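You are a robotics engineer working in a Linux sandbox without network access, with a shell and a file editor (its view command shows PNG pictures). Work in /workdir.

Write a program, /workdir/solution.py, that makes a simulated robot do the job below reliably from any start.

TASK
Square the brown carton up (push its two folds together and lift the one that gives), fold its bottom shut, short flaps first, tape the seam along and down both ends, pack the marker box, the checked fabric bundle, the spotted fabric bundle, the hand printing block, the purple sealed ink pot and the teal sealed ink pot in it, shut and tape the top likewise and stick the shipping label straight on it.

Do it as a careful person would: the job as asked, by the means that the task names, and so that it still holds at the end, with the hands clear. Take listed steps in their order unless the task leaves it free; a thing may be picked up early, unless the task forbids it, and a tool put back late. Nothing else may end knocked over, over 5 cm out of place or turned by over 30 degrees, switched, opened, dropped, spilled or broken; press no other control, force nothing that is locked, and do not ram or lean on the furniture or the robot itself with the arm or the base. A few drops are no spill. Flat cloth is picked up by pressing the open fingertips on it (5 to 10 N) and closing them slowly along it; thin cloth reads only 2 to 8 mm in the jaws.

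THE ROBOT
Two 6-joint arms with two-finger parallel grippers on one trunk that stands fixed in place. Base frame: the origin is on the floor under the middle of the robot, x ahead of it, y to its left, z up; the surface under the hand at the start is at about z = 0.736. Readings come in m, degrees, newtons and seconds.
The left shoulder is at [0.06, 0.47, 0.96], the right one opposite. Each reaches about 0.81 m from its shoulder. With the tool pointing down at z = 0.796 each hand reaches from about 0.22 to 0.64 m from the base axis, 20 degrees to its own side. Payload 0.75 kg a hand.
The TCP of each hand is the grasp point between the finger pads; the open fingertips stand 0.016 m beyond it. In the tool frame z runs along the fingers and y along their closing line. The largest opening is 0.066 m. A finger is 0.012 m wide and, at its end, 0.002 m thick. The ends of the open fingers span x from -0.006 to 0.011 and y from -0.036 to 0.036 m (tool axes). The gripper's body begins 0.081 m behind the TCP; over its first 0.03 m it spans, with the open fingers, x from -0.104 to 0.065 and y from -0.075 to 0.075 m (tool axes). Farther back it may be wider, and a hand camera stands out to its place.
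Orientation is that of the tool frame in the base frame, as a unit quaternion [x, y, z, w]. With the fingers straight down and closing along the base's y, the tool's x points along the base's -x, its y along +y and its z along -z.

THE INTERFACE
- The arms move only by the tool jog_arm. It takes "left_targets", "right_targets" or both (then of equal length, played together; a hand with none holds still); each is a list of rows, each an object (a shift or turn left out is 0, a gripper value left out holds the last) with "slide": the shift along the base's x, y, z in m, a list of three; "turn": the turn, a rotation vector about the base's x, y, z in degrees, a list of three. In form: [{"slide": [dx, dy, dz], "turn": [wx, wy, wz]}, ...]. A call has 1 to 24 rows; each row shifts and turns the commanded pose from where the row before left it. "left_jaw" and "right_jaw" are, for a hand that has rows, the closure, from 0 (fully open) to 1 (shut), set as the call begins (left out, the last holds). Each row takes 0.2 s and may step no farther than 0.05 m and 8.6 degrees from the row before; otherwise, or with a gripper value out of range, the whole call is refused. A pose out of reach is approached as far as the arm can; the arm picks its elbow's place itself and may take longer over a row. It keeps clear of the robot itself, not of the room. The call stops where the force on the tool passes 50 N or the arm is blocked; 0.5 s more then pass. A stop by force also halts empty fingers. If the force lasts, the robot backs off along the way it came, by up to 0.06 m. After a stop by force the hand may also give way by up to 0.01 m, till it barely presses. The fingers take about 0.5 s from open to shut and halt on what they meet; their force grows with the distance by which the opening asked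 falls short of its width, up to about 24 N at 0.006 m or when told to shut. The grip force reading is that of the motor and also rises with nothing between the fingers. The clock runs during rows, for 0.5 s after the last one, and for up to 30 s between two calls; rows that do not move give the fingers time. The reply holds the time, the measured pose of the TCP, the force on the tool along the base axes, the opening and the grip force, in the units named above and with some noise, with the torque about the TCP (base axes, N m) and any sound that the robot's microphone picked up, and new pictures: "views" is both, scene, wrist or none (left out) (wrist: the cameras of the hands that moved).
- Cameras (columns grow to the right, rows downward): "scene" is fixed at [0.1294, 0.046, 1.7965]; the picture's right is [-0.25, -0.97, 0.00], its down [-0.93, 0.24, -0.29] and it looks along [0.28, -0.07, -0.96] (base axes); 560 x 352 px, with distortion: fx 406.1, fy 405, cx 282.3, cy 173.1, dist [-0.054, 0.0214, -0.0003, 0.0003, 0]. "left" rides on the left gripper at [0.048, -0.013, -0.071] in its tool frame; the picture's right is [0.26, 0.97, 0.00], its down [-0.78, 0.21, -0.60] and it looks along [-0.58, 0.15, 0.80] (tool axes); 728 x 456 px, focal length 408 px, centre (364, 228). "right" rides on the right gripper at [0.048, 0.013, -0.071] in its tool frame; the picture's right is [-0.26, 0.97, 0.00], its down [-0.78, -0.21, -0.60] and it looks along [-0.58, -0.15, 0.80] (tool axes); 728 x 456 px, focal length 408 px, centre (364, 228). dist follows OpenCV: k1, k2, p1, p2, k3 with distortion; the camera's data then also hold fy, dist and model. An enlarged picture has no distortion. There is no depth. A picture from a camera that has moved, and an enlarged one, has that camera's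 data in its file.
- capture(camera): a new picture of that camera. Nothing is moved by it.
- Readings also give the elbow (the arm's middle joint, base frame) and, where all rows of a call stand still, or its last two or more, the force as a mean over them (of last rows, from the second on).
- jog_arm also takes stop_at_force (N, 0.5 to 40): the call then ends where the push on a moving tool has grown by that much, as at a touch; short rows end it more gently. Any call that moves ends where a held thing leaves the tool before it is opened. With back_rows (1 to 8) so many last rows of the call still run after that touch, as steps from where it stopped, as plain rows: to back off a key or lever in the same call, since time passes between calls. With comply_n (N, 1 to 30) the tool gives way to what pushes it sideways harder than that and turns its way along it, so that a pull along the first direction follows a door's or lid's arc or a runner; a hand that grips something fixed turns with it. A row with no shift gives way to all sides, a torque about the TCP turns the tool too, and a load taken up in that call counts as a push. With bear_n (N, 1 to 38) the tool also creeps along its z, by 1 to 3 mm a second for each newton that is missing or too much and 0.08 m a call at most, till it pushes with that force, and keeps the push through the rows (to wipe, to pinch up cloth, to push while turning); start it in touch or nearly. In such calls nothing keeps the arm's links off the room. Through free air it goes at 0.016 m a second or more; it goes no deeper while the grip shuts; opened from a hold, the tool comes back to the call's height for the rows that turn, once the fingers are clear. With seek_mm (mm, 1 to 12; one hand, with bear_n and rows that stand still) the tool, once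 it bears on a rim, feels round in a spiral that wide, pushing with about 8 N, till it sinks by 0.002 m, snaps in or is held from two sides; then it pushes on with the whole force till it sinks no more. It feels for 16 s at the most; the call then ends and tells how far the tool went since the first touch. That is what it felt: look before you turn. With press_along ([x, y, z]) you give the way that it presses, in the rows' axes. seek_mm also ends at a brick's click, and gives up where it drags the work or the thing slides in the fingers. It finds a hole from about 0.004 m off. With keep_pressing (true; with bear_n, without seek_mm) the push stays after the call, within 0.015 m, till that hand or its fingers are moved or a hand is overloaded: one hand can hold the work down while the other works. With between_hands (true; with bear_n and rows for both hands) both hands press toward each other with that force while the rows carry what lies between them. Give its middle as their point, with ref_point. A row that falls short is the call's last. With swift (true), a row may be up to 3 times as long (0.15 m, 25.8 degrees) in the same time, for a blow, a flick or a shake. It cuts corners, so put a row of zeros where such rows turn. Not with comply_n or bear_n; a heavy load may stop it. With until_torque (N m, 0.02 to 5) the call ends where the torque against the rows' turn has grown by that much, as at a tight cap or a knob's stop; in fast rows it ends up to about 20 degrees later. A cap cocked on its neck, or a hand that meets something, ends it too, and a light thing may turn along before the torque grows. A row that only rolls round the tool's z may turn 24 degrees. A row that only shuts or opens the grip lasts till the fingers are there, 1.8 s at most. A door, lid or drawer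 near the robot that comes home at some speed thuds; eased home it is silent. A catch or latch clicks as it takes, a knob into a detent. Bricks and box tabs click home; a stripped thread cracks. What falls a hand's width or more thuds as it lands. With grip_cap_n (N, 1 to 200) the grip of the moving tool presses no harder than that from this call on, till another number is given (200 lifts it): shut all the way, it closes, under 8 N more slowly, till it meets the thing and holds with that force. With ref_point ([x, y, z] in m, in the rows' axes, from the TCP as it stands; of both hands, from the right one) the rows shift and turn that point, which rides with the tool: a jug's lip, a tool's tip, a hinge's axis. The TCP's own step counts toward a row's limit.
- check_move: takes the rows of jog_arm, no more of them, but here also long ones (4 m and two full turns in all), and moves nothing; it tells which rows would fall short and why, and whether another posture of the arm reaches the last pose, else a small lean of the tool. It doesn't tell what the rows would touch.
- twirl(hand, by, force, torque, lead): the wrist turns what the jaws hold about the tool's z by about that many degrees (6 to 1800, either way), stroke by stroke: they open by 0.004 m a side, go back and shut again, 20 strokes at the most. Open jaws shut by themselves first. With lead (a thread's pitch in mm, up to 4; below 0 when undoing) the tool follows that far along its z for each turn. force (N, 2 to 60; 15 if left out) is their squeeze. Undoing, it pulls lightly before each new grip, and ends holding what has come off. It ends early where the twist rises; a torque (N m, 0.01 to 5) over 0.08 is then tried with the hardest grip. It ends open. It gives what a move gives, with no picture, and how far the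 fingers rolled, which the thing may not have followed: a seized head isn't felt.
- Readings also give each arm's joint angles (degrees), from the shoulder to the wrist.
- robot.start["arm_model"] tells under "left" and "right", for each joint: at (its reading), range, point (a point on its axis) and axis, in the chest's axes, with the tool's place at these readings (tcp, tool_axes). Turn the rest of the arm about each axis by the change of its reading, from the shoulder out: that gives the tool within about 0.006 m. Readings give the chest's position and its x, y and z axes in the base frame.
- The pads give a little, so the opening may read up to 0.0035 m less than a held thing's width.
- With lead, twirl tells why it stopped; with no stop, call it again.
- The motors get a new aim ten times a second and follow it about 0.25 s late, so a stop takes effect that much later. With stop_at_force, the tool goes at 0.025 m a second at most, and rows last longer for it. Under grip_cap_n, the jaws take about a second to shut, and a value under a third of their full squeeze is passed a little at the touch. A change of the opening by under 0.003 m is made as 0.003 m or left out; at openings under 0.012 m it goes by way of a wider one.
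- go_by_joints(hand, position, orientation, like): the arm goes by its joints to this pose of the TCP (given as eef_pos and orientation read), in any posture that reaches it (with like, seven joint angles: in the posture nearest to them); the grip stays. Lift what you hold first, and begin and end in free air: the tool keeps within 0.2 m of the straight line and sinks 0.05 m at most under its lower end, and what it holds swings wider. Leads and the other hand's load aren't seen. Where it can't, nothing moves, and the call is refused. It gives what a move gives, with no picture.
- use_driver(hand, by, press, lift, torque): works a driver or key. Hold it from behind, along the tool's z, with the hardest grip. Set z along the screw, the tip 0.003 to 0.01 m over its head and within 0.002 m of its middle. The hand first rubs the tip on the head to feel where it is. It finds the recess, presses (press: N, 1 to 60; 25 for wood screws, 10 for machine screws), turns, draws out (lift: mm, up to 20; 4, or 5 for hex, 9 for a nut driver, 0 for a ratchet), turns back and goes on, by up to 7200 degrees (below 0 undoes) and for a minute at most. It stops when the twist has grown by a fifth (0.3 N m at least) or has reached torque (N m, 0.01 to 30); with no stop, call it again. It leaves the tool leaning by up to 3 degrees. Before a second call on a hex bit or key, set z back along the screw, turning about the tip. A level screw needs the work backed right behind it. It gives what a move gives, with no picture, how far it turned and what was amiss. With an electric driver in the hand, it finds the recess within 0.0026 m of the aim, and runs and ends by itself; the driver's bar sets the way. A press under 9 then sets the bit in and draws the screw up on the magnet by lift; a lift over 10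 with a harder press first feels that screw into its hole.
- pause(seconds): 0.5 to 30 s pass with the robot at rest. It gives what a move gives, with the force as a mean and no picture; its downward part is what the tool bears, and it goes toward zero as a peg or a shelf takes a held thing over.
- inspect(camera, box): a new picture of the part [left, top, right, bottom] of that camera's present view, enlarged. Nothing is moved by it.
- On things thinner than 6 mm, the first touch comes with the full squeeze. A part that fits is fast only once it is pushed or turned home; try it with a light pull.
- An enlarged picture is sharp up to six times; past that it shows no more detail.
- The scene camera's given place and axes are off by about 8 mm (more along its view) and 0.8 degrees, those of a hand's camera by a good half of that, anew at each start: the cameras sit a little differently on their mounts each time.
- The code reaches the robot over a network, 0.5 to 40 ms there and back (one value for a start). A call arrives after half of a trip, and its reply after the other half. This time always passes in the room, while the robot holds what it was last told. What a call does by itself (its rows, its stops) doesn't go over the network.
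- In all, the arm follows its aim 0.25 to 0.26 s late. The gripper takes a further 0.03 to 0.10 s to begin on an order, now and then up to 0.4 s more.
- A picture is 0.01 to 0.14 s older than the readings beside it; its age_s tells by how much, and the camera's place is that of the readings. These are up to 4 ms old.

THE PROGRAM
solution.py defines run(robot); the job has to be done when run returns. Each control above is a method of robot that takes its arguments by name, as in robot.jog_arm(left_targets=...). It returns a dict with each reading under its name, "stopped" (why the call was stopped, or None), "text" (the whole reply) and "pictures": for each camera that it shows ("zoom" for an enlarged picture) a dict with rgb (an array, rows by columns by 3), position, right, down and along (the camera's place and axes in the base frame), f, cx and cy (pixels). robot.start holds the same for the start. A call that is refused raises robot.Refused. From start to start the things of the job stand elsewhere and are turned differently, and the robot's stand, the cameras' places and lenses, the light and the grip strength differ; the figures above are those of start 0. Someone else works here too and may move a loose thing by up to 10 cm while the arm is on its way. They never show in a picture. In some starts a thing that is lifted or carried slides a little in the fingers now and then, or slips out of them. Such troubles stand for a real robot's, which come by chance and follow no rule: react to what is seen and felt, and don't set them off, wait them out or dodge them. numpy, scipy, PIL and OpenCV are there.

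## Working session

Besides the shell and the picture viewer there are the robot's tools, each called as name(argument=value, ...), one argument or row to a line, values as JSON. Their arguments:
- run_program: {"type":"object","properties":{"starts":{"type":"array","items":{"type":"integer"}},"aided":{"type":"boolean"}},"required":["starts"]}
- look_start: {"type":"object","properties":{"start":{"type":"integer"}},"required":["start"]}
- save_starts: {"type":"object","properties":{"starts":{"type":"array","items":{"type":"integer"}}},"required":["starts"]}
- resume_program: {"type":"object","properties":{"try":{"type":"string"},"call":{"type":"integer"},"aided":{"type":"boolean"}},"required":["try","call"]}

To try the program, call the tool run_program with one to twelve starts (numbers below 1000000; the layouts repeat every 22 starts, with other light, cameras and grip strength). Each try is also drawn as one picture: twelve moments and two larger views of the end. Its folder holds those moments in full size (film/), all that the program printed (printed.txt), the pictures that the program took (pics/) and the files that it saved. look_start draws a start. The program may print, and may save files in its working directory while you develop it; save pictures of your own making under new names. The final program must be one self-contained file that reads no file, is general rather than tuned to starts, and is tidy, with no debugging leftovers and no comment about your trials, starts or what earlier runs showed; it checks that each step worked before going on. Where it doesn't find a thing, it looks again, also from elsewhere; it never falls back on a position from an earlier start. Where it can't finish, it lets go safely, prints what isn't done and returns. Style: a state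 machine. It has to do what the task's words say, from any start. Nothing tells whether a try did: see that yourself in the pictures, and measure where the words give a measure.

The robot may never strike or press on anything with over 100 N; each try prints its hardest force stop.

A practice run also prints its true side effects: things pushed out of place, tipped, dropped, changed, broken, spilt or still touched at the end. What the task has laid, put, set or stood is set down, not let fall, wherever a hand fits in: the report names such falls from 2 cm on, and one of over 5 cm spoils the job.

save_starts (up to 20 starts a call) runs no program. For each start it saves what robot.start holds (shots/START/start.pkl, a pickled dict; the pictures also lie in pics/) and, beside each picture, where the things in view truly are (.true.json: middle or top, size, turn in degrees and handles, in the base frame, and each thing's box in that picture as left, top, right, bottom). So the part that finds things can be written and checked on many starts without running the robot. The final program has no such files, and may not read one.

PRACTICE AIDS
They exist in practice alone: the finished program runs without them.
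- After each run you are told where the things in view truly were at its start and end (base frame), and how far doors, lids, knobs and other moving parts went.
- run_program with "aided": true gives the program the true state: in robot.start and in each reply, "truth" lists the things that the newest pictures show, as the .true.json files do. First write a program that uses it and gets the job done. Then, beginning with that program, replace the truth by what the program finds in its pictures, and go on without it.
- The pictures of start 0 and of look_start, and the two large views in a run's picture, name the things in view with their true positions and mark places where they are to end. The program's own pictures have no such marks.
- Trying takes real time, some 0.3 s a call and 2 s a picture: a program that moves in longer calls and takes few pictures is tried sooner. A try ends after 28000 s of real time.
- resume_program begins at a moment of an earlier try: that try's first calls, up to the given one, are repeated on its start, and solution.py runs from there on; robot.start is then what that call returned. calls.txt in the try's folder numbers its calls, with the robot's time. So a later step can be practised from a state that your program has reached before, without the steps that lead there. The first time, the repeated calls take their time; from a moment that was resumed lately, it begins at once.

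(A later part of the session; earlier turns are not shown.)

```bash
cd /workdir && ls && cat src/10_geometry.py
```

```text
cal
dev
montage.py
pics
runs
shots
solution.py
src
start0
tmp
"""Erect, pack, tape and label a carton with two arms."""

import math
from collections import namedtuple

import cv2
import numpy as np
from scipy import optimize, sparse
from scipy.spatial.transform import Rotation


class Trouble(Exception):
    """A step did not work and cannot be put right."""


# ---------------------------------------------------------------- geometry
# Lengths are in metres and angles in degrees.

X, Y, UP = np.eye(3)


def vec(*values):
    return np.array(values, float)


def norm(v):
    return float(np.linalg.norm(v))


def unit(v):
    return np.asarray(v, float) / norm(v)


def sin(angle):
    return math.sin(math.radians(angle))


def cos(angle):
    return math.cos(math.radians(angle))


def atan2(y, x):
    return math.degrees(math.atan2(y, x))


def wrap(angle, period=360.0):
    return (angle + period / 2) % period - period / 2


def heading(angle):
    return vec(cos(angle), sin(angle), 0)


def bearing(v):
    return atan2(v[1], v[0])


def level(v):
    return vec(v[0], v[1], 0)


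def rot(axis, angle):
    x, y, z = unit(axis)
    cross = np.array([[0, -z, y], [z, 0, -x], [-y, x, 0]])
    return np.eye(3) + sin(angle) * cross + (1 - cos(angle)) * cross @ cross


def turned(turn):
    return Rotation.from_rotvec(turn, degrees=True).as_matrix()


def turn_of(axes):
    return Rotation.from_matrix(axes).as_rotvec(degrees=True)


def frame(z, y):
    """Axes with the given z, and a y as near to the given one as may be."""
    z = unit(z)
    y = unit(y - z * (y @ z))
    return np.column_stack([np.cross(y, z), y, z])


def pitched(direction, tilt):
    """Tool axes that lean from straight down toward a level direction, with the jaws closing across it."""
    return frame(direction * sin(tilt) - UP * cos(tilt), np.cross(UP, direction))


class Pose(namedtuple("Pose", "p R")):
    """A place and a set of axes."""

    def at(self, *local):
        return self.p + self.R @ vec(*local)

    def points(self, local):
        return self.p + np.asarray(local) @ self.R.T

    def local(self, points):
        return (np.asarray(points) - self.p) @ self.R

    def then(self, other):
        return Pose(self.p + self.R @ other.p, self.R @ other.R)

    def inverse(self):
        return Pose(-self.R.T @ self.p, self.R.T)

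    def moved(self, shift):
        return Pose(self.p + shift, self.R)

    def swung(self, point, axis, angle):
        R = rot(axis, angle)
        return Pose(point + R @ (self.p - point), R @ self.R)

    def toward(self, other, share):
        return Pose(self.p + share * (other.p - self.p), turned(share * turn_of(other.R @ self.R.T)) @ self.R)


def tip_at(point, axes, x=0.0, y=0.0, z=0.016):
    """The tool pose that brings a point of the fingers, their end by default, to a place."""
    return Pose(point - axes @ vec(x, y, z), axes)


# -------------------------------------------------------------- kinematics
# Joint vectors leave out the fixed third joint. `side` is 1 for the left arm and -1 for the right.

JOINT_RANGE = np.array([[-175, 175], [-104, 70], [2, 178], [-175, 175], [-105, 126], [-175, 175]], float)
UPPER_ARM, FOREARM, HAND = vec(0.06, 0, 0.3), 0.3, 0.1997


def shoulder(side):
    return vec(0.06, 0.47 * side, 0.96)


def linkage(side, q):
    """The tool pose, and each joint's axis and a point on it."""
    waist = rot(UP, -side * q[0])
    upper = waist @ rot(Y, q[1])
    fore = upper @ rot(Y, q[2])
    rolled = fore @ rot(UP, -side * q[3])
    tool = rolled @ rot(Y, q[4]) @ rot(UP, -side * q[5])
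    elbow = shoulder(side) + upper @ UPPER_ARM
    wrist = elbow + fore[:, 2] * FOREARM
    axes = np.array([-side * UP, waist[:, 1], waist[:, 1], -side * fore[:, 2], rolled[:, 1], -side * tool[:, 2]])
    points = np.array([shoulder(side), shoulder(side), elbow, wrist, wrist, wrist])
    return Pose(wrist + tool[:, 2] * HAND, tool), axes, points


def tool_pose(side, q):
    return linkage(side, q)[0]


def joints_for(side, pose, near=None):
    """Joint angles for a tool pose, and how far they stay inside their ranges (negative out of reach)."""
    d = pose.at(0, 0, -HAND) - shoulder(side)
    a, b = norm(UPPER_ARM), FOREARM
    c = min(max(norm(d), 0.02), a + b - 1e-6)
    crank = atan2(UPPER_ARM[0], UPPER_ARM[2])
    lift = atan2(norm(d[:2]), d[2]) - math.degrees(math.acos((a * a + c * c - b * b) / (2 * a * c))) - crank
    bend = 180 - math.degrees(math.acos((a * a + b * b - c * c) / (2 * a * b))) + crank
    W = (rot(UP, bearing(d)) @ rot(Y, lift + bend)).T @ pose.R
    q = vec(-side * bearing(d), lift, bend, -side * atan2(W[1, 2], W[0, 2]),
            atan2(norm(W[:2, 2]), W[2, 2]), -side * atan2(W[2, 1], -W[2, 0]))
    if near is not None:
        flipped = q * vec(1, 1, 1, 1, -1, 1) + vec(0, 0, 0, 180, 0, 180)
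        q = min((near + wrap(option - near) for option in (q, flipped)), key=lambda o: np.abs(o - near).sum())
    margin = min((q - JOINT_RANGE[:, 0]).min(), (JOINT_RANGE[:, 1] - q).min())
    return q, float(min(margin, 1000 * (a + b - norm(d))))


def weight_torques(side, q):
    """The torques (N m) with which the arm's own weight loads its joints."""
    tool, axes, points = linkage(side, q)
    base, elbow, wrist = points[1:4]
    masses = ((1, 0.8, base + 0.63 * (elbow - base)), (2, 0.33, elbow + 0.37 * (wrist - elbow)),
              (3, 0.42, elbow + 0.83 * (wrist - elbow)), (4, 0.12, tool.at(0, 0, -0.153)),
              (5, 0.55, tool.at(-0.012, 0, -0.1)))
    torques = np.zeros(6)
    for joint, mass, centre in masses:
        torques[:joint + 1] += (np.cross(centre - points, -9.81 * mass * UP) * axes).sum(1)[:joint + 1]
    return torques
```

```bash
cd /workdir && cat src/20_rig.py src/30_calibration.py
```

```text
# ----------------------------------------------------------------- cameras

class View:
    """A picture and the pose of its camera, whose axes are right, down and along."""

    def __init__(self, picture, pose):
        self.rgb, self.pose = picture["rgb"], pose
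        self.f = vec(picture["f"], picture.get("fy") or picture["f"])
        self.centre = vec(picture["cx"], picture["cy"]) - 0.5
        self.dist = picture.get("dist")

    def project(self, points):
        d = self.pose.local(points)
        xy = d[..., :2] / np.maximum(d[..., 2:], 1e-3)
        if self.dist is not None:
            r2 = (xy ** 2).sum(-1, keepdims=True)
            xy = xy * (1 + r2 * (self.dist[0] + r2 * self.dist[1]))
        return self.centre + self.f * xy

    def rays(self, pixels):
        xy = (np.asarray(pixels, float) - self.centre) / self.f
        if self.dist is not None:
            r2 = (xy ** 2).sum(-1, keepdims=True)
            xy = xy / (1 + r2 * (self.dist[0] + r2 * self.dist[1]))
        return np.concatenate([xy, np.ones_like(xy[..., :1])], -1) @ self.pose.R.T

    def at_height(self, pixels, z):
        rays = self.rays(pixels)
        return self.pose.p + rays * ((z - self.pose.p[2]) / rays[..., 2:])

    def shows(self, pixels, border=2):
        rows, columns = self.rgb.shape[:2]
        return ((pixels >= border) & (pixels <= vec(columns, rows) - 1 - border)).all(-1)


def stated_pose(picture):
    u, _, vt = np.linalg.svd(np.column_stack([picture["right"], picture["down"], picture["along"]]))
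    return Pose(np.array(picture["position"], float), u @ vt)


def scene_camera(stated, error):
    return Pose(stated.p + error[:3], turned(error[3:]) @ stated.R)


def hand_camera(side, q, stated, error):
    """Where a hand's camera truly is; `error` holds the joints' zero errors and the shift and turn of its mount."""
    on_tool = tool_pose(side, q).inverse().then(stated)
    return tool_pose(side, q + error[:6]).then(Pose(on_tool.p + error[6:9], turned(error[9:]) @ on_tool.R))


# -------------------------------------------------------------------- arms

class Arm:
    """One arm: its readings, corrected to true poses, and what it has been told."""

    SAG = vec(0, 0.22, -0.17, 0, 0, 0), vec(0, 0.146, 0.162, 0.69, 0.16, 0.66)
    FRICTION = vec(0.1, 0.2, 0.16, 0.1, 0.2, 0.19), vec(0, 0.083, 0.079, 0.2, 0.064, 0)
    STIFFNESS = vec(73, 220, 260, 57, 100, 9.5)

    def __init__(self, name, side):
        self.name, self.side = name, side
        self.error = np.zeros(12)
        self.push_point = vec(0, 0, 0.016)
        self.reading = self.read_q = self.opening = None
        self.aim = self.goal_q = self.push = self.twist = self.trim = self.strain = self.driven = None

    def read(self, reply):
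        name = self.name
        self.reading = Pose(np.array(reply[name + "_eef_pos"], float),
                            Rotation.from_quat(reply[name + "_orientation"]).as_matrix())
        coarse = np.delete(reply[name + "_joint angles"], 2)
        fine = joints_for(self.side, self.reading, coarse)[0]
        self.read_q = fine if abs(coarse[4]) > 8 else np.r_[fine[:3], coarse[3:]]
        self.opening = reply[name + "_opening"]

    @property
    def q(self):
        return self.read_q + self.error[:6]

    @property
    def pose(self):
        return tool_pose(self.side, self.q)

    @property
    def goal(self):
        return tool_pose(self.side, self.goal_q)

    def rest(self):
        """Take note that the robot now aims at the pose where the arm stands."""
        self.aim, self.goal_q = self.reading, self.q
        self.strain = np.zeros(6)
        self.relax()

    def relax(self, push=(0, 0, 0)):
        """From the next move on, press with nothing but the given force."""
        self.push, self.twist, self.trim, self.driven = vec(*push), np.zeros(3), np.zeros(6), np.zeros(6)

    def correct(self, gain=0.85):
        """Trim the aim by what the joints now miss their goal."""
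        miss = self.goal_q - self.q
        wanting = np.abs(miss) > vec(0.06, 0.08, 0.08, 0.25, 0.2, 0.4)
        self.trim = np.clip(self.trim + gain * miss * wanting, -3, 3)
        self.driven = np.where(wanting, np.sign(miss), self.driven)

    def levers(self, q):
        tool, axes, points = linkage(self.side, q)
        return np.cross(axes, tool.at(*self.push_point) - points)

    def lag(self):
        return self.goal.at(*self.push_point) - self.pose.at(*self.push_point)

    def give(self, direction):
        """How far the hand yields along a direction for each newton."""
        return float(((self.levers(self.goal_q) @ direction) ** 2 / self.STIFFNESS).sum())

    def aims(self, track):
        """The poses to command so that the joints follow a track in spite of sag, friction and the push wanted."""
        torques = self.levers(track[-1]) @ self.push + linkage(self.side, track[-1])[1] @ self.twist
        strains = np.linspace(self.strain, self.trim + np.degrees(torques / self.STIFFNESS), len(track) + 1)
        aims = []
        for q, strain in zip(track, strains[1:]):
            self.driven = np.clip(self.driven + (q - self.goal_q) / 0.1, -1, 1)
            self.goal_q, self.strain = q, strain
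            load = weight_torques(self.side, q)
            lead = (self.FRICTION[0] + self.FRICTION[1] * np.abs(load)) * self.driven - self.SAG[0] - self.SAG[1] * load
            aims.append(tool_pose(self.side, q - self.error[:6] + lead + strain))
        return aims

    def row_to(self, aim):
        row = {"slide": (aim.p - self.aim.p).tolist(), "turn": turn_of(aim.R @ self.aim.R.T).tolist()}
        self.aim = aim
        return row


def steps_between(a, b, slide, turn):
    return math.ceil(max(norm(b.p - a.p) / slide, norm(turn_of(b.R @ a.R.T)) / turn, 1e-9))


def subdivided(paths, slide, turn):
    """Paths of equal length, given from their starts, in steps that are small enough and keep time."""
    steps = {arm: [] for arm in paths}
    for leg in range(1, len(next(iter(paths.values())))):
        count = max(steps_between(path[leg - 1], path[leg], slide, turn) for path in paths.values())
        for arm, path in paths.items():
            steps[arm] += [path[leg - 1].toward(path[leg], step / count) for step in range(1, count + 1)]
    return steps


class Rig:
    """The robot, moved and seen in true coordinates."""

    ROW_TIME, MAX_ROWS, MAX_SLIDE, MAX_TURN = 0.2, 24, 0.049, 8.5

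    def __init__(self, robot):
        self.robot = robot
        self.left, self.right = self.arms = Arm("left", 1), Arm("right", -1)
        self.scene_error = np.zeros(6)
        self.scene_picture = robot.start["pictures"]["scene"]
        self.reply = None
        self.note(robot.start)
        for arm in self.arms:
            arm.rest()

    def note(self, reply):
        if "left_eef_pos" in reply:
            self.reply = reply
            for arm in self.arms:
                arm.read(reply)

    def call(self, control, **arguments):
        reply = getattr(self.robot, control)(**arguments)
        self.note(reply)
        return reply

    def go_by_joints(self, arm, q):
        """Go to a posture through free air; afterwards the robot's aim is known exactly."""
        arm.aim = arm.aims([q])[0]
        if self.call("go_by_joints", hand=arm.name, position=arm.aim.p.tolist(), like=np.insert(q, 2, 0).tolist(),
                     orientation=Rotation.from_matrix(arm.aim.R).as_quat().tolist())["stopped"]:
            arm.rest()
            raise Trouble(f"the {arm.name} hand met something")

    def cross(self, arm, track, **options):
        """Play a joint track in free air; where the wrist passes through straight, only going by joints works."""
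        bend = np.array([q[4] - arm.error[4] for q in track])
        before = np.flatnonzero(bend * np.sign(bend[-1]) < -10)
        if len(before):
            after = np.flatnonzero(bend * np.sign(bend[-1]) > 10)[0]
            self.play({arm: track[:before[-1] + 1]}, **options)
            self.go_by_joints(arm, track[after])
            track = track[after:]
        return self.play({arm: track}, **options)

    def play(self, tracks, jaws=None, **options):
        """Play joint tracks of equal length, a row for each entry. Returns why the robot stopped, or None."""
        options.update({arm.name + "_jaw": closure for arm, closure in (jaws or {}).items()})
        aims = subdivided({arm: [arm.aim] + arm.aims(track) for arm, track in tracks.items()},
                          self.MAX_SLIDE, self.MAX_TURN)
        length = len(next(iter(aims.values())))
        for part in np.array_split(np.arange(length), math.ceil(length / self.MAX_ROWS)):
            rows = {arm.name + "_targets": [arm.row_to(aims[arm][i]) for i in part] for arm in tracks}
            stopped = self.call("jog_arm", **rows, **options)["stopped"]
            if stopped:
                for arm in tracks:
                    arm.rest()
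                return stopped
        return None

    def pace(self, speed):
        """The shift and the turn of a row at a speed."""
        return speed * self.ROW_TIME, float(np.clip(speed * self.ROW_TIME * 230, 2, 7))

    def move(self, paths, speed=0.15, **options):
        """Take each hand straight to a pose, or through a list of poses; all hands keep step."""
        paths = {arm: [arm.goal] + ([path] if isinstance(path, Pose) else list(path)) for arm, path in paths.items()}
        tracks = {arm: [arm.goal_q] for arm in paths}
        for arm, poses in subdivided(paths, *self.pace(speed)).items():
            for pose in poses:
                q, margin = joints_for(arm.side, pose, tracks[arm][-1])
                if margin < 0:
                    raise Trouble(f"the {arm.name} hand cannot reach {np.round(pose.p, 2)}")
                tracks[arm].append(q)
        return self.play({arm: track[1:] for arm, track in tracks.items()}, **options)

    def swing(self, goals, speed=0.2, **options):
        """Take each hand to a pose or a posture by even turns of its joints."""
        ends, rows = {}, 1
        for arm, goal in goals.items():
            ends[arm], margin = joints_for(arm.side, goal) if isinstance(goal, Pose) else (goal, 0)
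            if margin < 0:
                raise Trouble(f"the {arm.name} hand cannot reach {np.round(goal.p, 2)}")
            way = {arm: [tool_pose(arm.side, q) for q in np.linspace(arm.goal_q, ends[arm], 3)]}
            rows = max(rows, len(subdivided(way, *self.pace(speed))[arm]),
                       math.ceil(np.abs(ends[arm] - arm.goal_q).max() / 8))
        return self.play({arm: np.linspace(arm.goal_q, end, rows + 1)[1:] for arm, end in ends.items()}, **options)

    def hold(self, *arms, rows=1, **options):
        return self.play({arm: [arm.goal_q] * rows for arm in arms}, **options)

    def grip(self, closures, **options):
        return self.hold(*closures, rows=3, jaws=closures, **options)

    def settle(self, *arms, within=0.0012, tries=3):
        """Trim the aim of hands that stand in free air until they are where they were sent."""
        for _ in range(tries):
            off = [arm for arm in arms if norm(arm.pose.p - arm.goal.p) > within]
            if not off:
                return
            for arm in off:
                arm.correct()
            self.hold(*off)

    def view_of(self, picture, arm=None):
        stated = stated_pose(picture)
        if arm is None:
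            return View(picture, scene_camera(stated, self.scene_error))
        return View(picture, hand_camera(arm.side, arm.read_q, stated, arm.error))

    def look(self, arm):
        return self.view_of(self.call("capture", camera=arm.name)["pictures"][arm.name], arm)

    def enlarge(self, centre, radius):
        """The scene camera's picture of what lies within a radius of a point, as the robot gives it."""
        whole = self.view_of(self.scene_picture)
        size = vec(*whole.rgb.shape[1::-1])
        half = np.minimum(whole.f[0] * radius / norm(centre - whole.pose.p) * size / size[1], size / 2)
        middle = np.clip(whole.project(centre), half, size - half)
        box = [int(round(v)) for v in (*(middle - half), *(middle + half))]
        return self.call("inspect", camera="scene", box=box)["pictures"]["zoom"]

    def overlook(self, centre, radius):
        return self.view_of(self.enlarge(centre, radius))


# ------------------------------------------------------------- calibration
# The joints' zeros and the cameras' mounts are off. They are found by matching features between pictures
# taken in many postures and adjusting the errors and the features' places until all pictures agree.

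PARKED = vec(-15, -32, 112, 0, 100, -15)
SURVEY = np.array([
    (-9, 14, 120, 77, 86, -42), (-4, 2, 143, 104, 63, -46), (-14, -16, 131, 91, 54, 63), (-9, -1, 125, 105, 50, 69),
    (31, 24, 50, 43, 93, 77), (22, 36, 33, 45, 107, 78), (62, -4, 92, -28, 63, 138), (61, -5, 146, -101, 52, 37),
    (36, 45, 27, -16, 111, -37), (49, 23, 47, -20, 96, -109), (69, -2, 98, -75, 71, -126),
    (62, -13, 131, -98, 40, -118), (25, -10, 105, 0, 70, 0), (5, 0, 100, 10, 100, -20)], float)
ERROR_SPREAD = np.r_[np.tile([4.0] * 5 + [2.0] + [0.004] * 3 + [0.4] * 3, 2), [0.008] * 3 + [0.8] * 3]


class Shot:
    """A picture's features, and how its camera's pose follows from the errors (left arm, right arm, scene)."""

    def __init__(self, picture, arm=None):
        self.picture, self.stated = picture, stated_pose(picture)
        self.side, self.q = (arm.side, arm.read_q) if arm else (0, None)
        self.columns = {1: slice(0, 12), -1: slice(12, 24), 0: slice(24, 30)}[self.side]
        grey = cv2.cvtColor(picture["rgb"], cv2.COLOR_RGB2GRAY)
        grey = cv2.convertScaleAbs(grey, alpha=220 / max(np.percentile(grey, 99), 60))
        lit = cv2.erode(cv2.morphologyEx(grey, cv2.MORPH_CLOSE, np.ones((15, 15), np.uint8)), np.ones((9, 9), np.uint8))
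        points, marks = cv2.SIFT_create(1500, contrastThreshold=0.025).detectAndCompute(grey, np.uint8(lit > 50))
        pixels = np.array([point.pt for point in points]).reshape(-1, 2) + 0.25
        self.xy = (pixels - vec(picture["cx"], picture["cy"])) / picture["f"]
        self.marks = np.sqrt(marks / marks.sum(1, keepdims=True)) if len(points) else np.zeros((0, 128))

    def pose(self, errors):
        if self.side:
            return hand_camera(self.side, self.q, self.stated, errors[self.columns])
        return scene_camera(self.stated, errors[self.columns])

    def slopes(self, errors):
        """How the camera shifts and turns (in radians) with each error."""
        slopes, degree = np.zeros((6, 30)), math.radians(1)
        if self.side:
            tool, axes, points = linkage(self.side, self.q + errors[self.columns][:6])
            none = np.zeros((3, 3))
            slopes[:, self.columns] = np.block([[np.cross(axes, self.pose(errors).p - points).T * degree, tool.R, none],
                                                [axes.T * degree, none, tool.R * degree]])
        else:
            slopes[:, self.columns] = np.diag([1, 1, 1, degree, degree, degree])
        return slopes

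    def rays(self, errors):
        rays = np.c_[self.xy, np.ones(len(self.xy))] @ self.pose(errors).R.T
        return rays / np.linalg.norm(rays, axis=1, keepdims=True)

    def view(self, errors):
        return View(self.picture, self.pose(errors))


def matches(a, b, errors):
    """Pairs of features that look alike and fit one relative pose of the two cameras."""
    if min(len(a.xy), len(b.xy)) < 10 or a.side == b.side == 0:
        return []
    likeness = a.marks @ b.marks.T
    best = np.argpartition(-likeness, 1, axis=1)[:, :2]
    gaps = np.sqrt(np.maximum(2 - 2 * np.take_along_axis(likeness, best, 1), 0))
    mutual = likeness.argmax(0)[best[:, 0]] == np.arange(len(best))
    i = np.flatnonzero(mutual & (gaps[:, 0] < 0.75 * gaps[:, 1]))
    j = best[i, 0]
    across = np.cross(a.rays(errors)[i], b.rays(errors)[j])
    near = np.abs(across @ (a.pose(errors).p - b.pose(errors).p)) < 0.1 * np.linalg.norm(across, axis=1)
    i, j = i[near], j[near]
    if len(i) < 10:
        return []
    fitting = cv2.findEssentialMat(a.xy[i], b.xy[j], np.eye(3), cv2.RANSAC, 0.999, 0.0025)[1]
    if fitting is None or np.count_nonzero(fitting) < 10:
        return []
    return zip(i[fitting.ravel() > 0], j[fitting.ravel() > 0])


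def landmarks(shots, errors):
    """Places of features seen in several shots, and their sightings as rows (shot, landmark, x, y)."""
    first = np.cumsum([0] + [len(shot.xy) for shot in shots])
    links = np.array([(first[m] + i, first[n] + j) for m, a in enumerate(shots) for n, b in enumerate(shots[:m])
                      for i, j in matches(a, b, errors)]).reshape(-1, 2)
    graph = sparse.coo_matrix((np.ones(len(links)), links.T), shape=(first[-1], first[-1]))
    group = sparse.csgraph.connected_components(graph, directed=False)[1]
    owner = np.repeat(np.arange(len(shots)), np.diff(first))
    xy, rays = np.vstack([shot.xy for shot in shots]), np.vstack([shot.rays(errors) for shot in shots])
    eyes = np.array([shot.pose(errors).p for shot in shots])[owner]
    places, sightings = [], []
    for label in np.flatnonzero(np.bincount(group) >= 3):
        members = np.flatnonzero(group == label)
        across = np.eye(3) - rays[members, :, None] * rays[members, None, :]
        if len(set(owner[members])) < len(members) or np.linalg.eigvalsh(across.sum(0))[0] < 0.02:
            continue
        place = np.linalg.solve(across.sum(0), np.einsum("nij,nj->i", across, eyes[members]))
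        if 0.2 < place[0] < 1.3 and 0.6 < place[2] < 1.4:
            sightings += [(owner[k], len(places), *xy[k]) for k in members]
            places.append(place)
    return np.array(places), np.array(sightings).reshape(-1, 4)


def adjust(shots):
    """The errors that make the shots agree, and the number of well fitting sightings in each shot."""
    errors = np.zeros(30)
    places, sightings = landmarks(shots, errors)
    if len(places) < 30:
        return errors, np.zeros(len(shots))
    shot_of, place_of = sightings[:, :2].astype(int).T
    sharpness = np.array([min(shot.picture["f"], 700) for shot in shots])[shot_of]
    for step in range(30):
        poses = [shot.pose(errors) for shot in shots]
        axes = np.array([pose.R for pose in poses])[shot_of]
        offset = places[place_of] - np.array([pose.p for pose in poses])[shot_of]
        seen = np.einsum("nji,nj->ni", axes, offset)
        depth = np.maximum(seen[:, 2:], 0.03)
        miss = (seen[:, :2] / depth - sightings[:, 2:]) * sharpness[:, None]
        weight = 1 / (1 + (miss ** 2).sum(1) / max(1.2, 40 * 0.75 ** step) ** 2)
        lens = np.concatenate([np.broadcast_to(np.eye(2), (len(seen), 2, 2)), -(seen[:, :2] / depth)[..., None]], 2)
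        by_place = np.einsum("nab,ncb->nac", lens, axes) * (sharpness[:, None] / depth)[..., None]
        by_pose = np.concatenate([-by_place, np.cross(by_place, offset[:, None])], 2)
        by_error = by_pose @ np.array([shot.slopes(errors) for shot in shots])[shot_of]
        slopes = np.concatenate([by_place, by_error, miss[..., None]], 2)
        own = np.zeros((len(places), 3, 34))
        np.add.at(own, place_of, np.einsum("n,nai,naj->nij", weight, by_place, slopes))
        solved = np.linalg.solve(own[:, :, :3] + 10 * np.eye(3), own[:, :, 3:])
        reduced = (np.einsum("n,nai,naj->ij", weight, by_error, slopes[..., 3:], optimize=True)
                   - np.einsum("pai,paj->ij", own[:, :, 3:33], solved))
        prior = 4 / ERROR_SPREAD ** 2
        change = -np.linalg.solve(reduced[:, :30] + np.diag(prior), reduced[:, 30] + prior * errors)
        errors = errors + change
        places = places - solved[:, :, 30] - solved[:, :, :30] @ change
    return errors, np.bincount(shot_of[np.linalg.norm(miss, axis=1) < 2], minlength=len(shots))


def survey(rig, postures):
    """Shots from both hands in the given postures, then from the scene camera with the arms parked."""
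    shots = []
    for q in postures:
        rig.swing({arm: q for arm in rig.arms})
        rig.hold(*rig.arms, rows=2, views="wrist")
        shots += [Shot(rig.reply["pictures"][arm.name], arm) for arm in rig.arms]
    rig.swing({arm: PARKED for arm in rig.arms})
    for centre in ((0.77, 0.1, 0.86), (0.77, -0.1, 0.86), (0.55, 0.32, 0.75), (0.38, 0.32, 0.75), (0.43, -0.05, 0.75),
                   (0.45, -0.45, 0.78), (0.7, -0.55, 0.78), (0.87, 0.48, 0.78)):
        shots.append(Shot(rig.enlarge(vec(*centre), 0.13)))
    return shots
```

```bash
cd /workdir/dev && ls && cat mk.sh hooks.py sheet.sh lib.py c1.py gun.py
```

```text
ana.py
arg.py
b0.py
b1.py
b2.py
b3.py
b4.py
b5.py
b6.py
b7.py
base.py
c1.py
col.py
e1.py
e2.py
e3.py
e4.py
e5.py
explore.py
f0.py
f1.py
f2.py
f3.py
fit.py
forces.py
g1.py
g2.py
g3.py
gun.py
hooks.py
k1.py
lib.py
mk.sh
pick_poses.py
s1.py
s2.py
s3.py
s4.py
s5.py
sfm.py
sheet.sh
sq.py
t.py
t0.py
t1.py
t2.py
t3.py
u1.py
u2.py
#!/bin/bash
cd /workdir/dev; cat ../src/*.py hooks.py "$@" > ../solution.py


import pickle, os, time
np.set_printoptions(precision=4,suppress=True,linewidth=200)
_call=Rig.call
LOG=[]
def _logged(self,control,**kw):
    r=_call(self,control,**kw)
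    LOG.append(dict(n=len(LOG)+1,name=control,kw=kw,goal={a.name:a.goal_q for a in self.arms},aim={a.name:tuple(a.aim) for a in self.arms},err={a.name:a.error for a in self.arms},scene_err=self.scene_error,more={a.name:(a.trim.copy(),a.driven.copy(),a.push.copy()) for a in self.arms},strain={a.name:a.strain for a in self.arms},pp={a.name:a.push_point for a in self.arms},tw={a.name:a.twist for a in self.arms},q={a.name:a.read_q for a in self.arms},
        r={k:v for k,v in r.items() if k!='pictures'},pics={k:{a:b for a,b in v.items() if a!='rgb'} for k,v in (r.get('pictures') or {}).items()}))
    if r.get('stopped'): print(len(LOG),'STOPPED',r['stopped'][:150])
    t=r.get('text','')
    for line in t.split('\n'):
        if ('heard' in line and 'rip' not in line) or 'short' in line: print(len(LOG),'NOTE',line[:150])
    return r
Rig.call=_logged
def savelog(): pickle.dump(LOG,open('log.pkl','wb'))
def show(rig,tag,*arms):
    for a in arms or rig.arms:
        print(f'{len(LOG):3d} {tag} {a.name[0]}',a.pose.p.round(3),'e',np.round((a.pose.p-a.goal.p)*1000,1),np.round(turn_of(a.pose.R@a.goal.R.T),1),'F',np.round(rig.reply[a.name+'_ft_force']),'op',round(a.opening*1000,1))
def truths():
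    for e in LOG[::-1]:
        if e['r'].get('truth'): return e['r']['truth']
    return START['truth']
def truth(name):
    for e in LOG[::-1]+[dict(r=START)]:
        for t in e['r'].get('truth') or []:
            if t['name']==name: return t
def brief(*keys):
    o=[]
    for t in truths():
        if any(k in t['name'] for k in keys):
            n=t['name'].replace('brown carton','c').replace('bottom','b').replace('top','t').replace(' flap','')
            if 'now' in t: o.append(f"{n}={t['now']:.0f}")
            elif 'centre' in t: o.append(f"{n} {t.get('centre')} y{t.get('yaw')} t{t.get('tilt')}")
    print('     ',len(LOG),'; '.join(o))
def snap(rig,name,centre,radius=0.2):
    v=rig.overlook(np.asarray(centre,float),radius); cv2.imwrite(f's{len(LOG):03d}_{name}.png',v.rgb[:,:,::-1]); return v
def wsnap(rig,name,arm):
    v=rig.look(arm); cv2.imwrite(f's{len(LOG):03d}_{name}.png',v.rgb[:,:,::-1]); return v
def load_cal(rig,start):
    e=pickle.load(open(f'/workdir/cal/{start}.pkl','rb'))
    rig.left.error,rig.right.error,rig.scene_error=e[:12],e[12:24],e[24:]
    for a in rig.arms: a.rest()
def restore(rig,run,n):
    import glob
    log=pickle.load(open(glob.glob(f'/workdir/runs/{run:03d}_*/log.pkl')[0],'rb'))
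    extra=LOG[:]; LOG[:]=log[:n]+extra
    e=[x for x in log[:n] if 'aim' in x][-1]
    for a in rig.arms:
        a.error=e['err'][a.name]; a.aim=Pose(*e['aim'][a.name]); a.goal_q=e['goal'][a.name]
        if 'more' in e: a.trim,a.driven,a.push=e['more'][a.name]
        if 'strain' in e: a.strain=e['strain'][a.name]
        if 'pp' in e: a.push_point=e['pp'][a.name]
        if 'tw' in e: a.twist=e['tw'][a.name]
    rig.scene_error=e['scene_err']
def run(robot):
    global START
    START=robot.start
    if 'scene' not in (robot.start.get('pictures') or {}) or 'left_eef_pos' not in robot.start:
        r=robot.pause(seconds=0.5); LOG.append(dict(n=1,name='pause',r={},pics={}))
        r['pictures']=robot.capture(camera='scene')['pictures']; LOG.append(dict(n=1,name='capture',r={},pics={}))
        robot.start.update(r)
    try: main(robot)
    finally: savelog()
#!/bin/bash
# sheet.sh cols height [run] [glob]
cd /workdir; d=${3:-$(ls -dt runs/* | head -1)}; rm -f tmp/m.png; python3 montage.py tmp/m.png ${1:-3} ${2:-330} $d/${4:-s*}.png 2>/dev/null
import glob as _g
exec(''.join(open(f).read() for f in sorted(_g.glob('/workdir/src/*.py'))))
import json,pickle,glob,os,sys,time
np.set_printoptions(precision=4,suppress=True,linewidth=200)
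def rundir(n,start=None): return glob.glob(f'/workdir/runs/{int(n):03d}_start{"*" if start is None else start}')[0]
def getlog(n,start=None): return pickle.load(open(rundir(n,start)+'/log.pkl','rb'))
def out(im,name='m'): cv2.imwrite(f'/workdir/tmp/{name}.png',np.ascontiguousarray(im[:,:,::-1]))
def loadpic(f):
    f=f[:-4] if f.endswith('.png') else f
    p=json.load(open(f+'.json'))
    p={k:(np.array(v) if isinstance(v,list) else v) for k,v in p.items()}
    p['rgb']=cv2.imread(f+'.png')[:,:,::-1].copy()
    return p
def tile(ims,cols):
    h=max(i.shape[0] for i in ims);w=max(i.shape[1] for i in ims)
    ims=[np.pad(i,((0,h-i.shape[0]),(0,w-i.shape[1]),(0,0))) for i in ims]
    while len(ims)%cols: ims.append(np.zeros_like(ims[0]))
    return np.vstack([np.hstack(ims[i:i+cols]) for i in range(0,len(ims),cols)])

def main(robot):
    rig=Rig(robot)
    for a in rig.arms: rig.go_by_joints(a,PARKED)
    shots=survey(rig,SURVEY)
    t=time.time(); errors,counts=adjust(shots)
    print(time.time()-t,counts); print(errors.reshape(-1,6))
    pickle.dump([(s.picture,s.side,s.q) for s in shots],open('shots.pkl','wb')); pickle.dump(errors,open('errors.pkl','wb'))
    rig.left.error,rig.right.error,rig.scene_error=errors[:12],errors[12:24],errors[24:]
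    for a in rig.arms: a.goal_q=a.goal_q+a.error[:6]
    for z in (0.95,0.9,0.93):
        rig.move({a:Pose(vec(0.4,a.side*(z-0.7),z),pitched(-a.side*Y,25)) for a in rig.arms}); show(rig,'mv')
        rig.settle(*rig.arms); show(rig,'st')

def gun_lying(centre,yaw):
    R=rot(UP,yaw); return Pose(np.asarray(centre,float)+R@vec(0.1415,-0.0505,0),R)
def gun_upright(roller,travel,lean=0):
    a=-UP*cos(lean)-travel*sin(lean); b=-travel*cos(lean)+UP*sin(lean)
    return Pose(np.asarray(roller,float),np.column_stack([a,b,np.cross(a,b)]))
def gun_grasp(G,tilt=25,a=-0.172):
    return tip_at(G.at(a,0.034,-0.023),pitched(G.R[:,0],tilt),x=0.0025)
def aim_camera(arm,target,dist,direction,tilt,roll=0):
    R=pitched(direction,tilt)@rot(UP,roll)
    cam=vec(0.048,-0.013*arm.side,-0.071); along=vec(-0.58,0.15*arm.side,0.80); down=vec(-0.78,0.21*arm.side,-0.6)
    d=unit(along-0.24*down)
    return Pose(target-R@(cam+d*dist),R)
```

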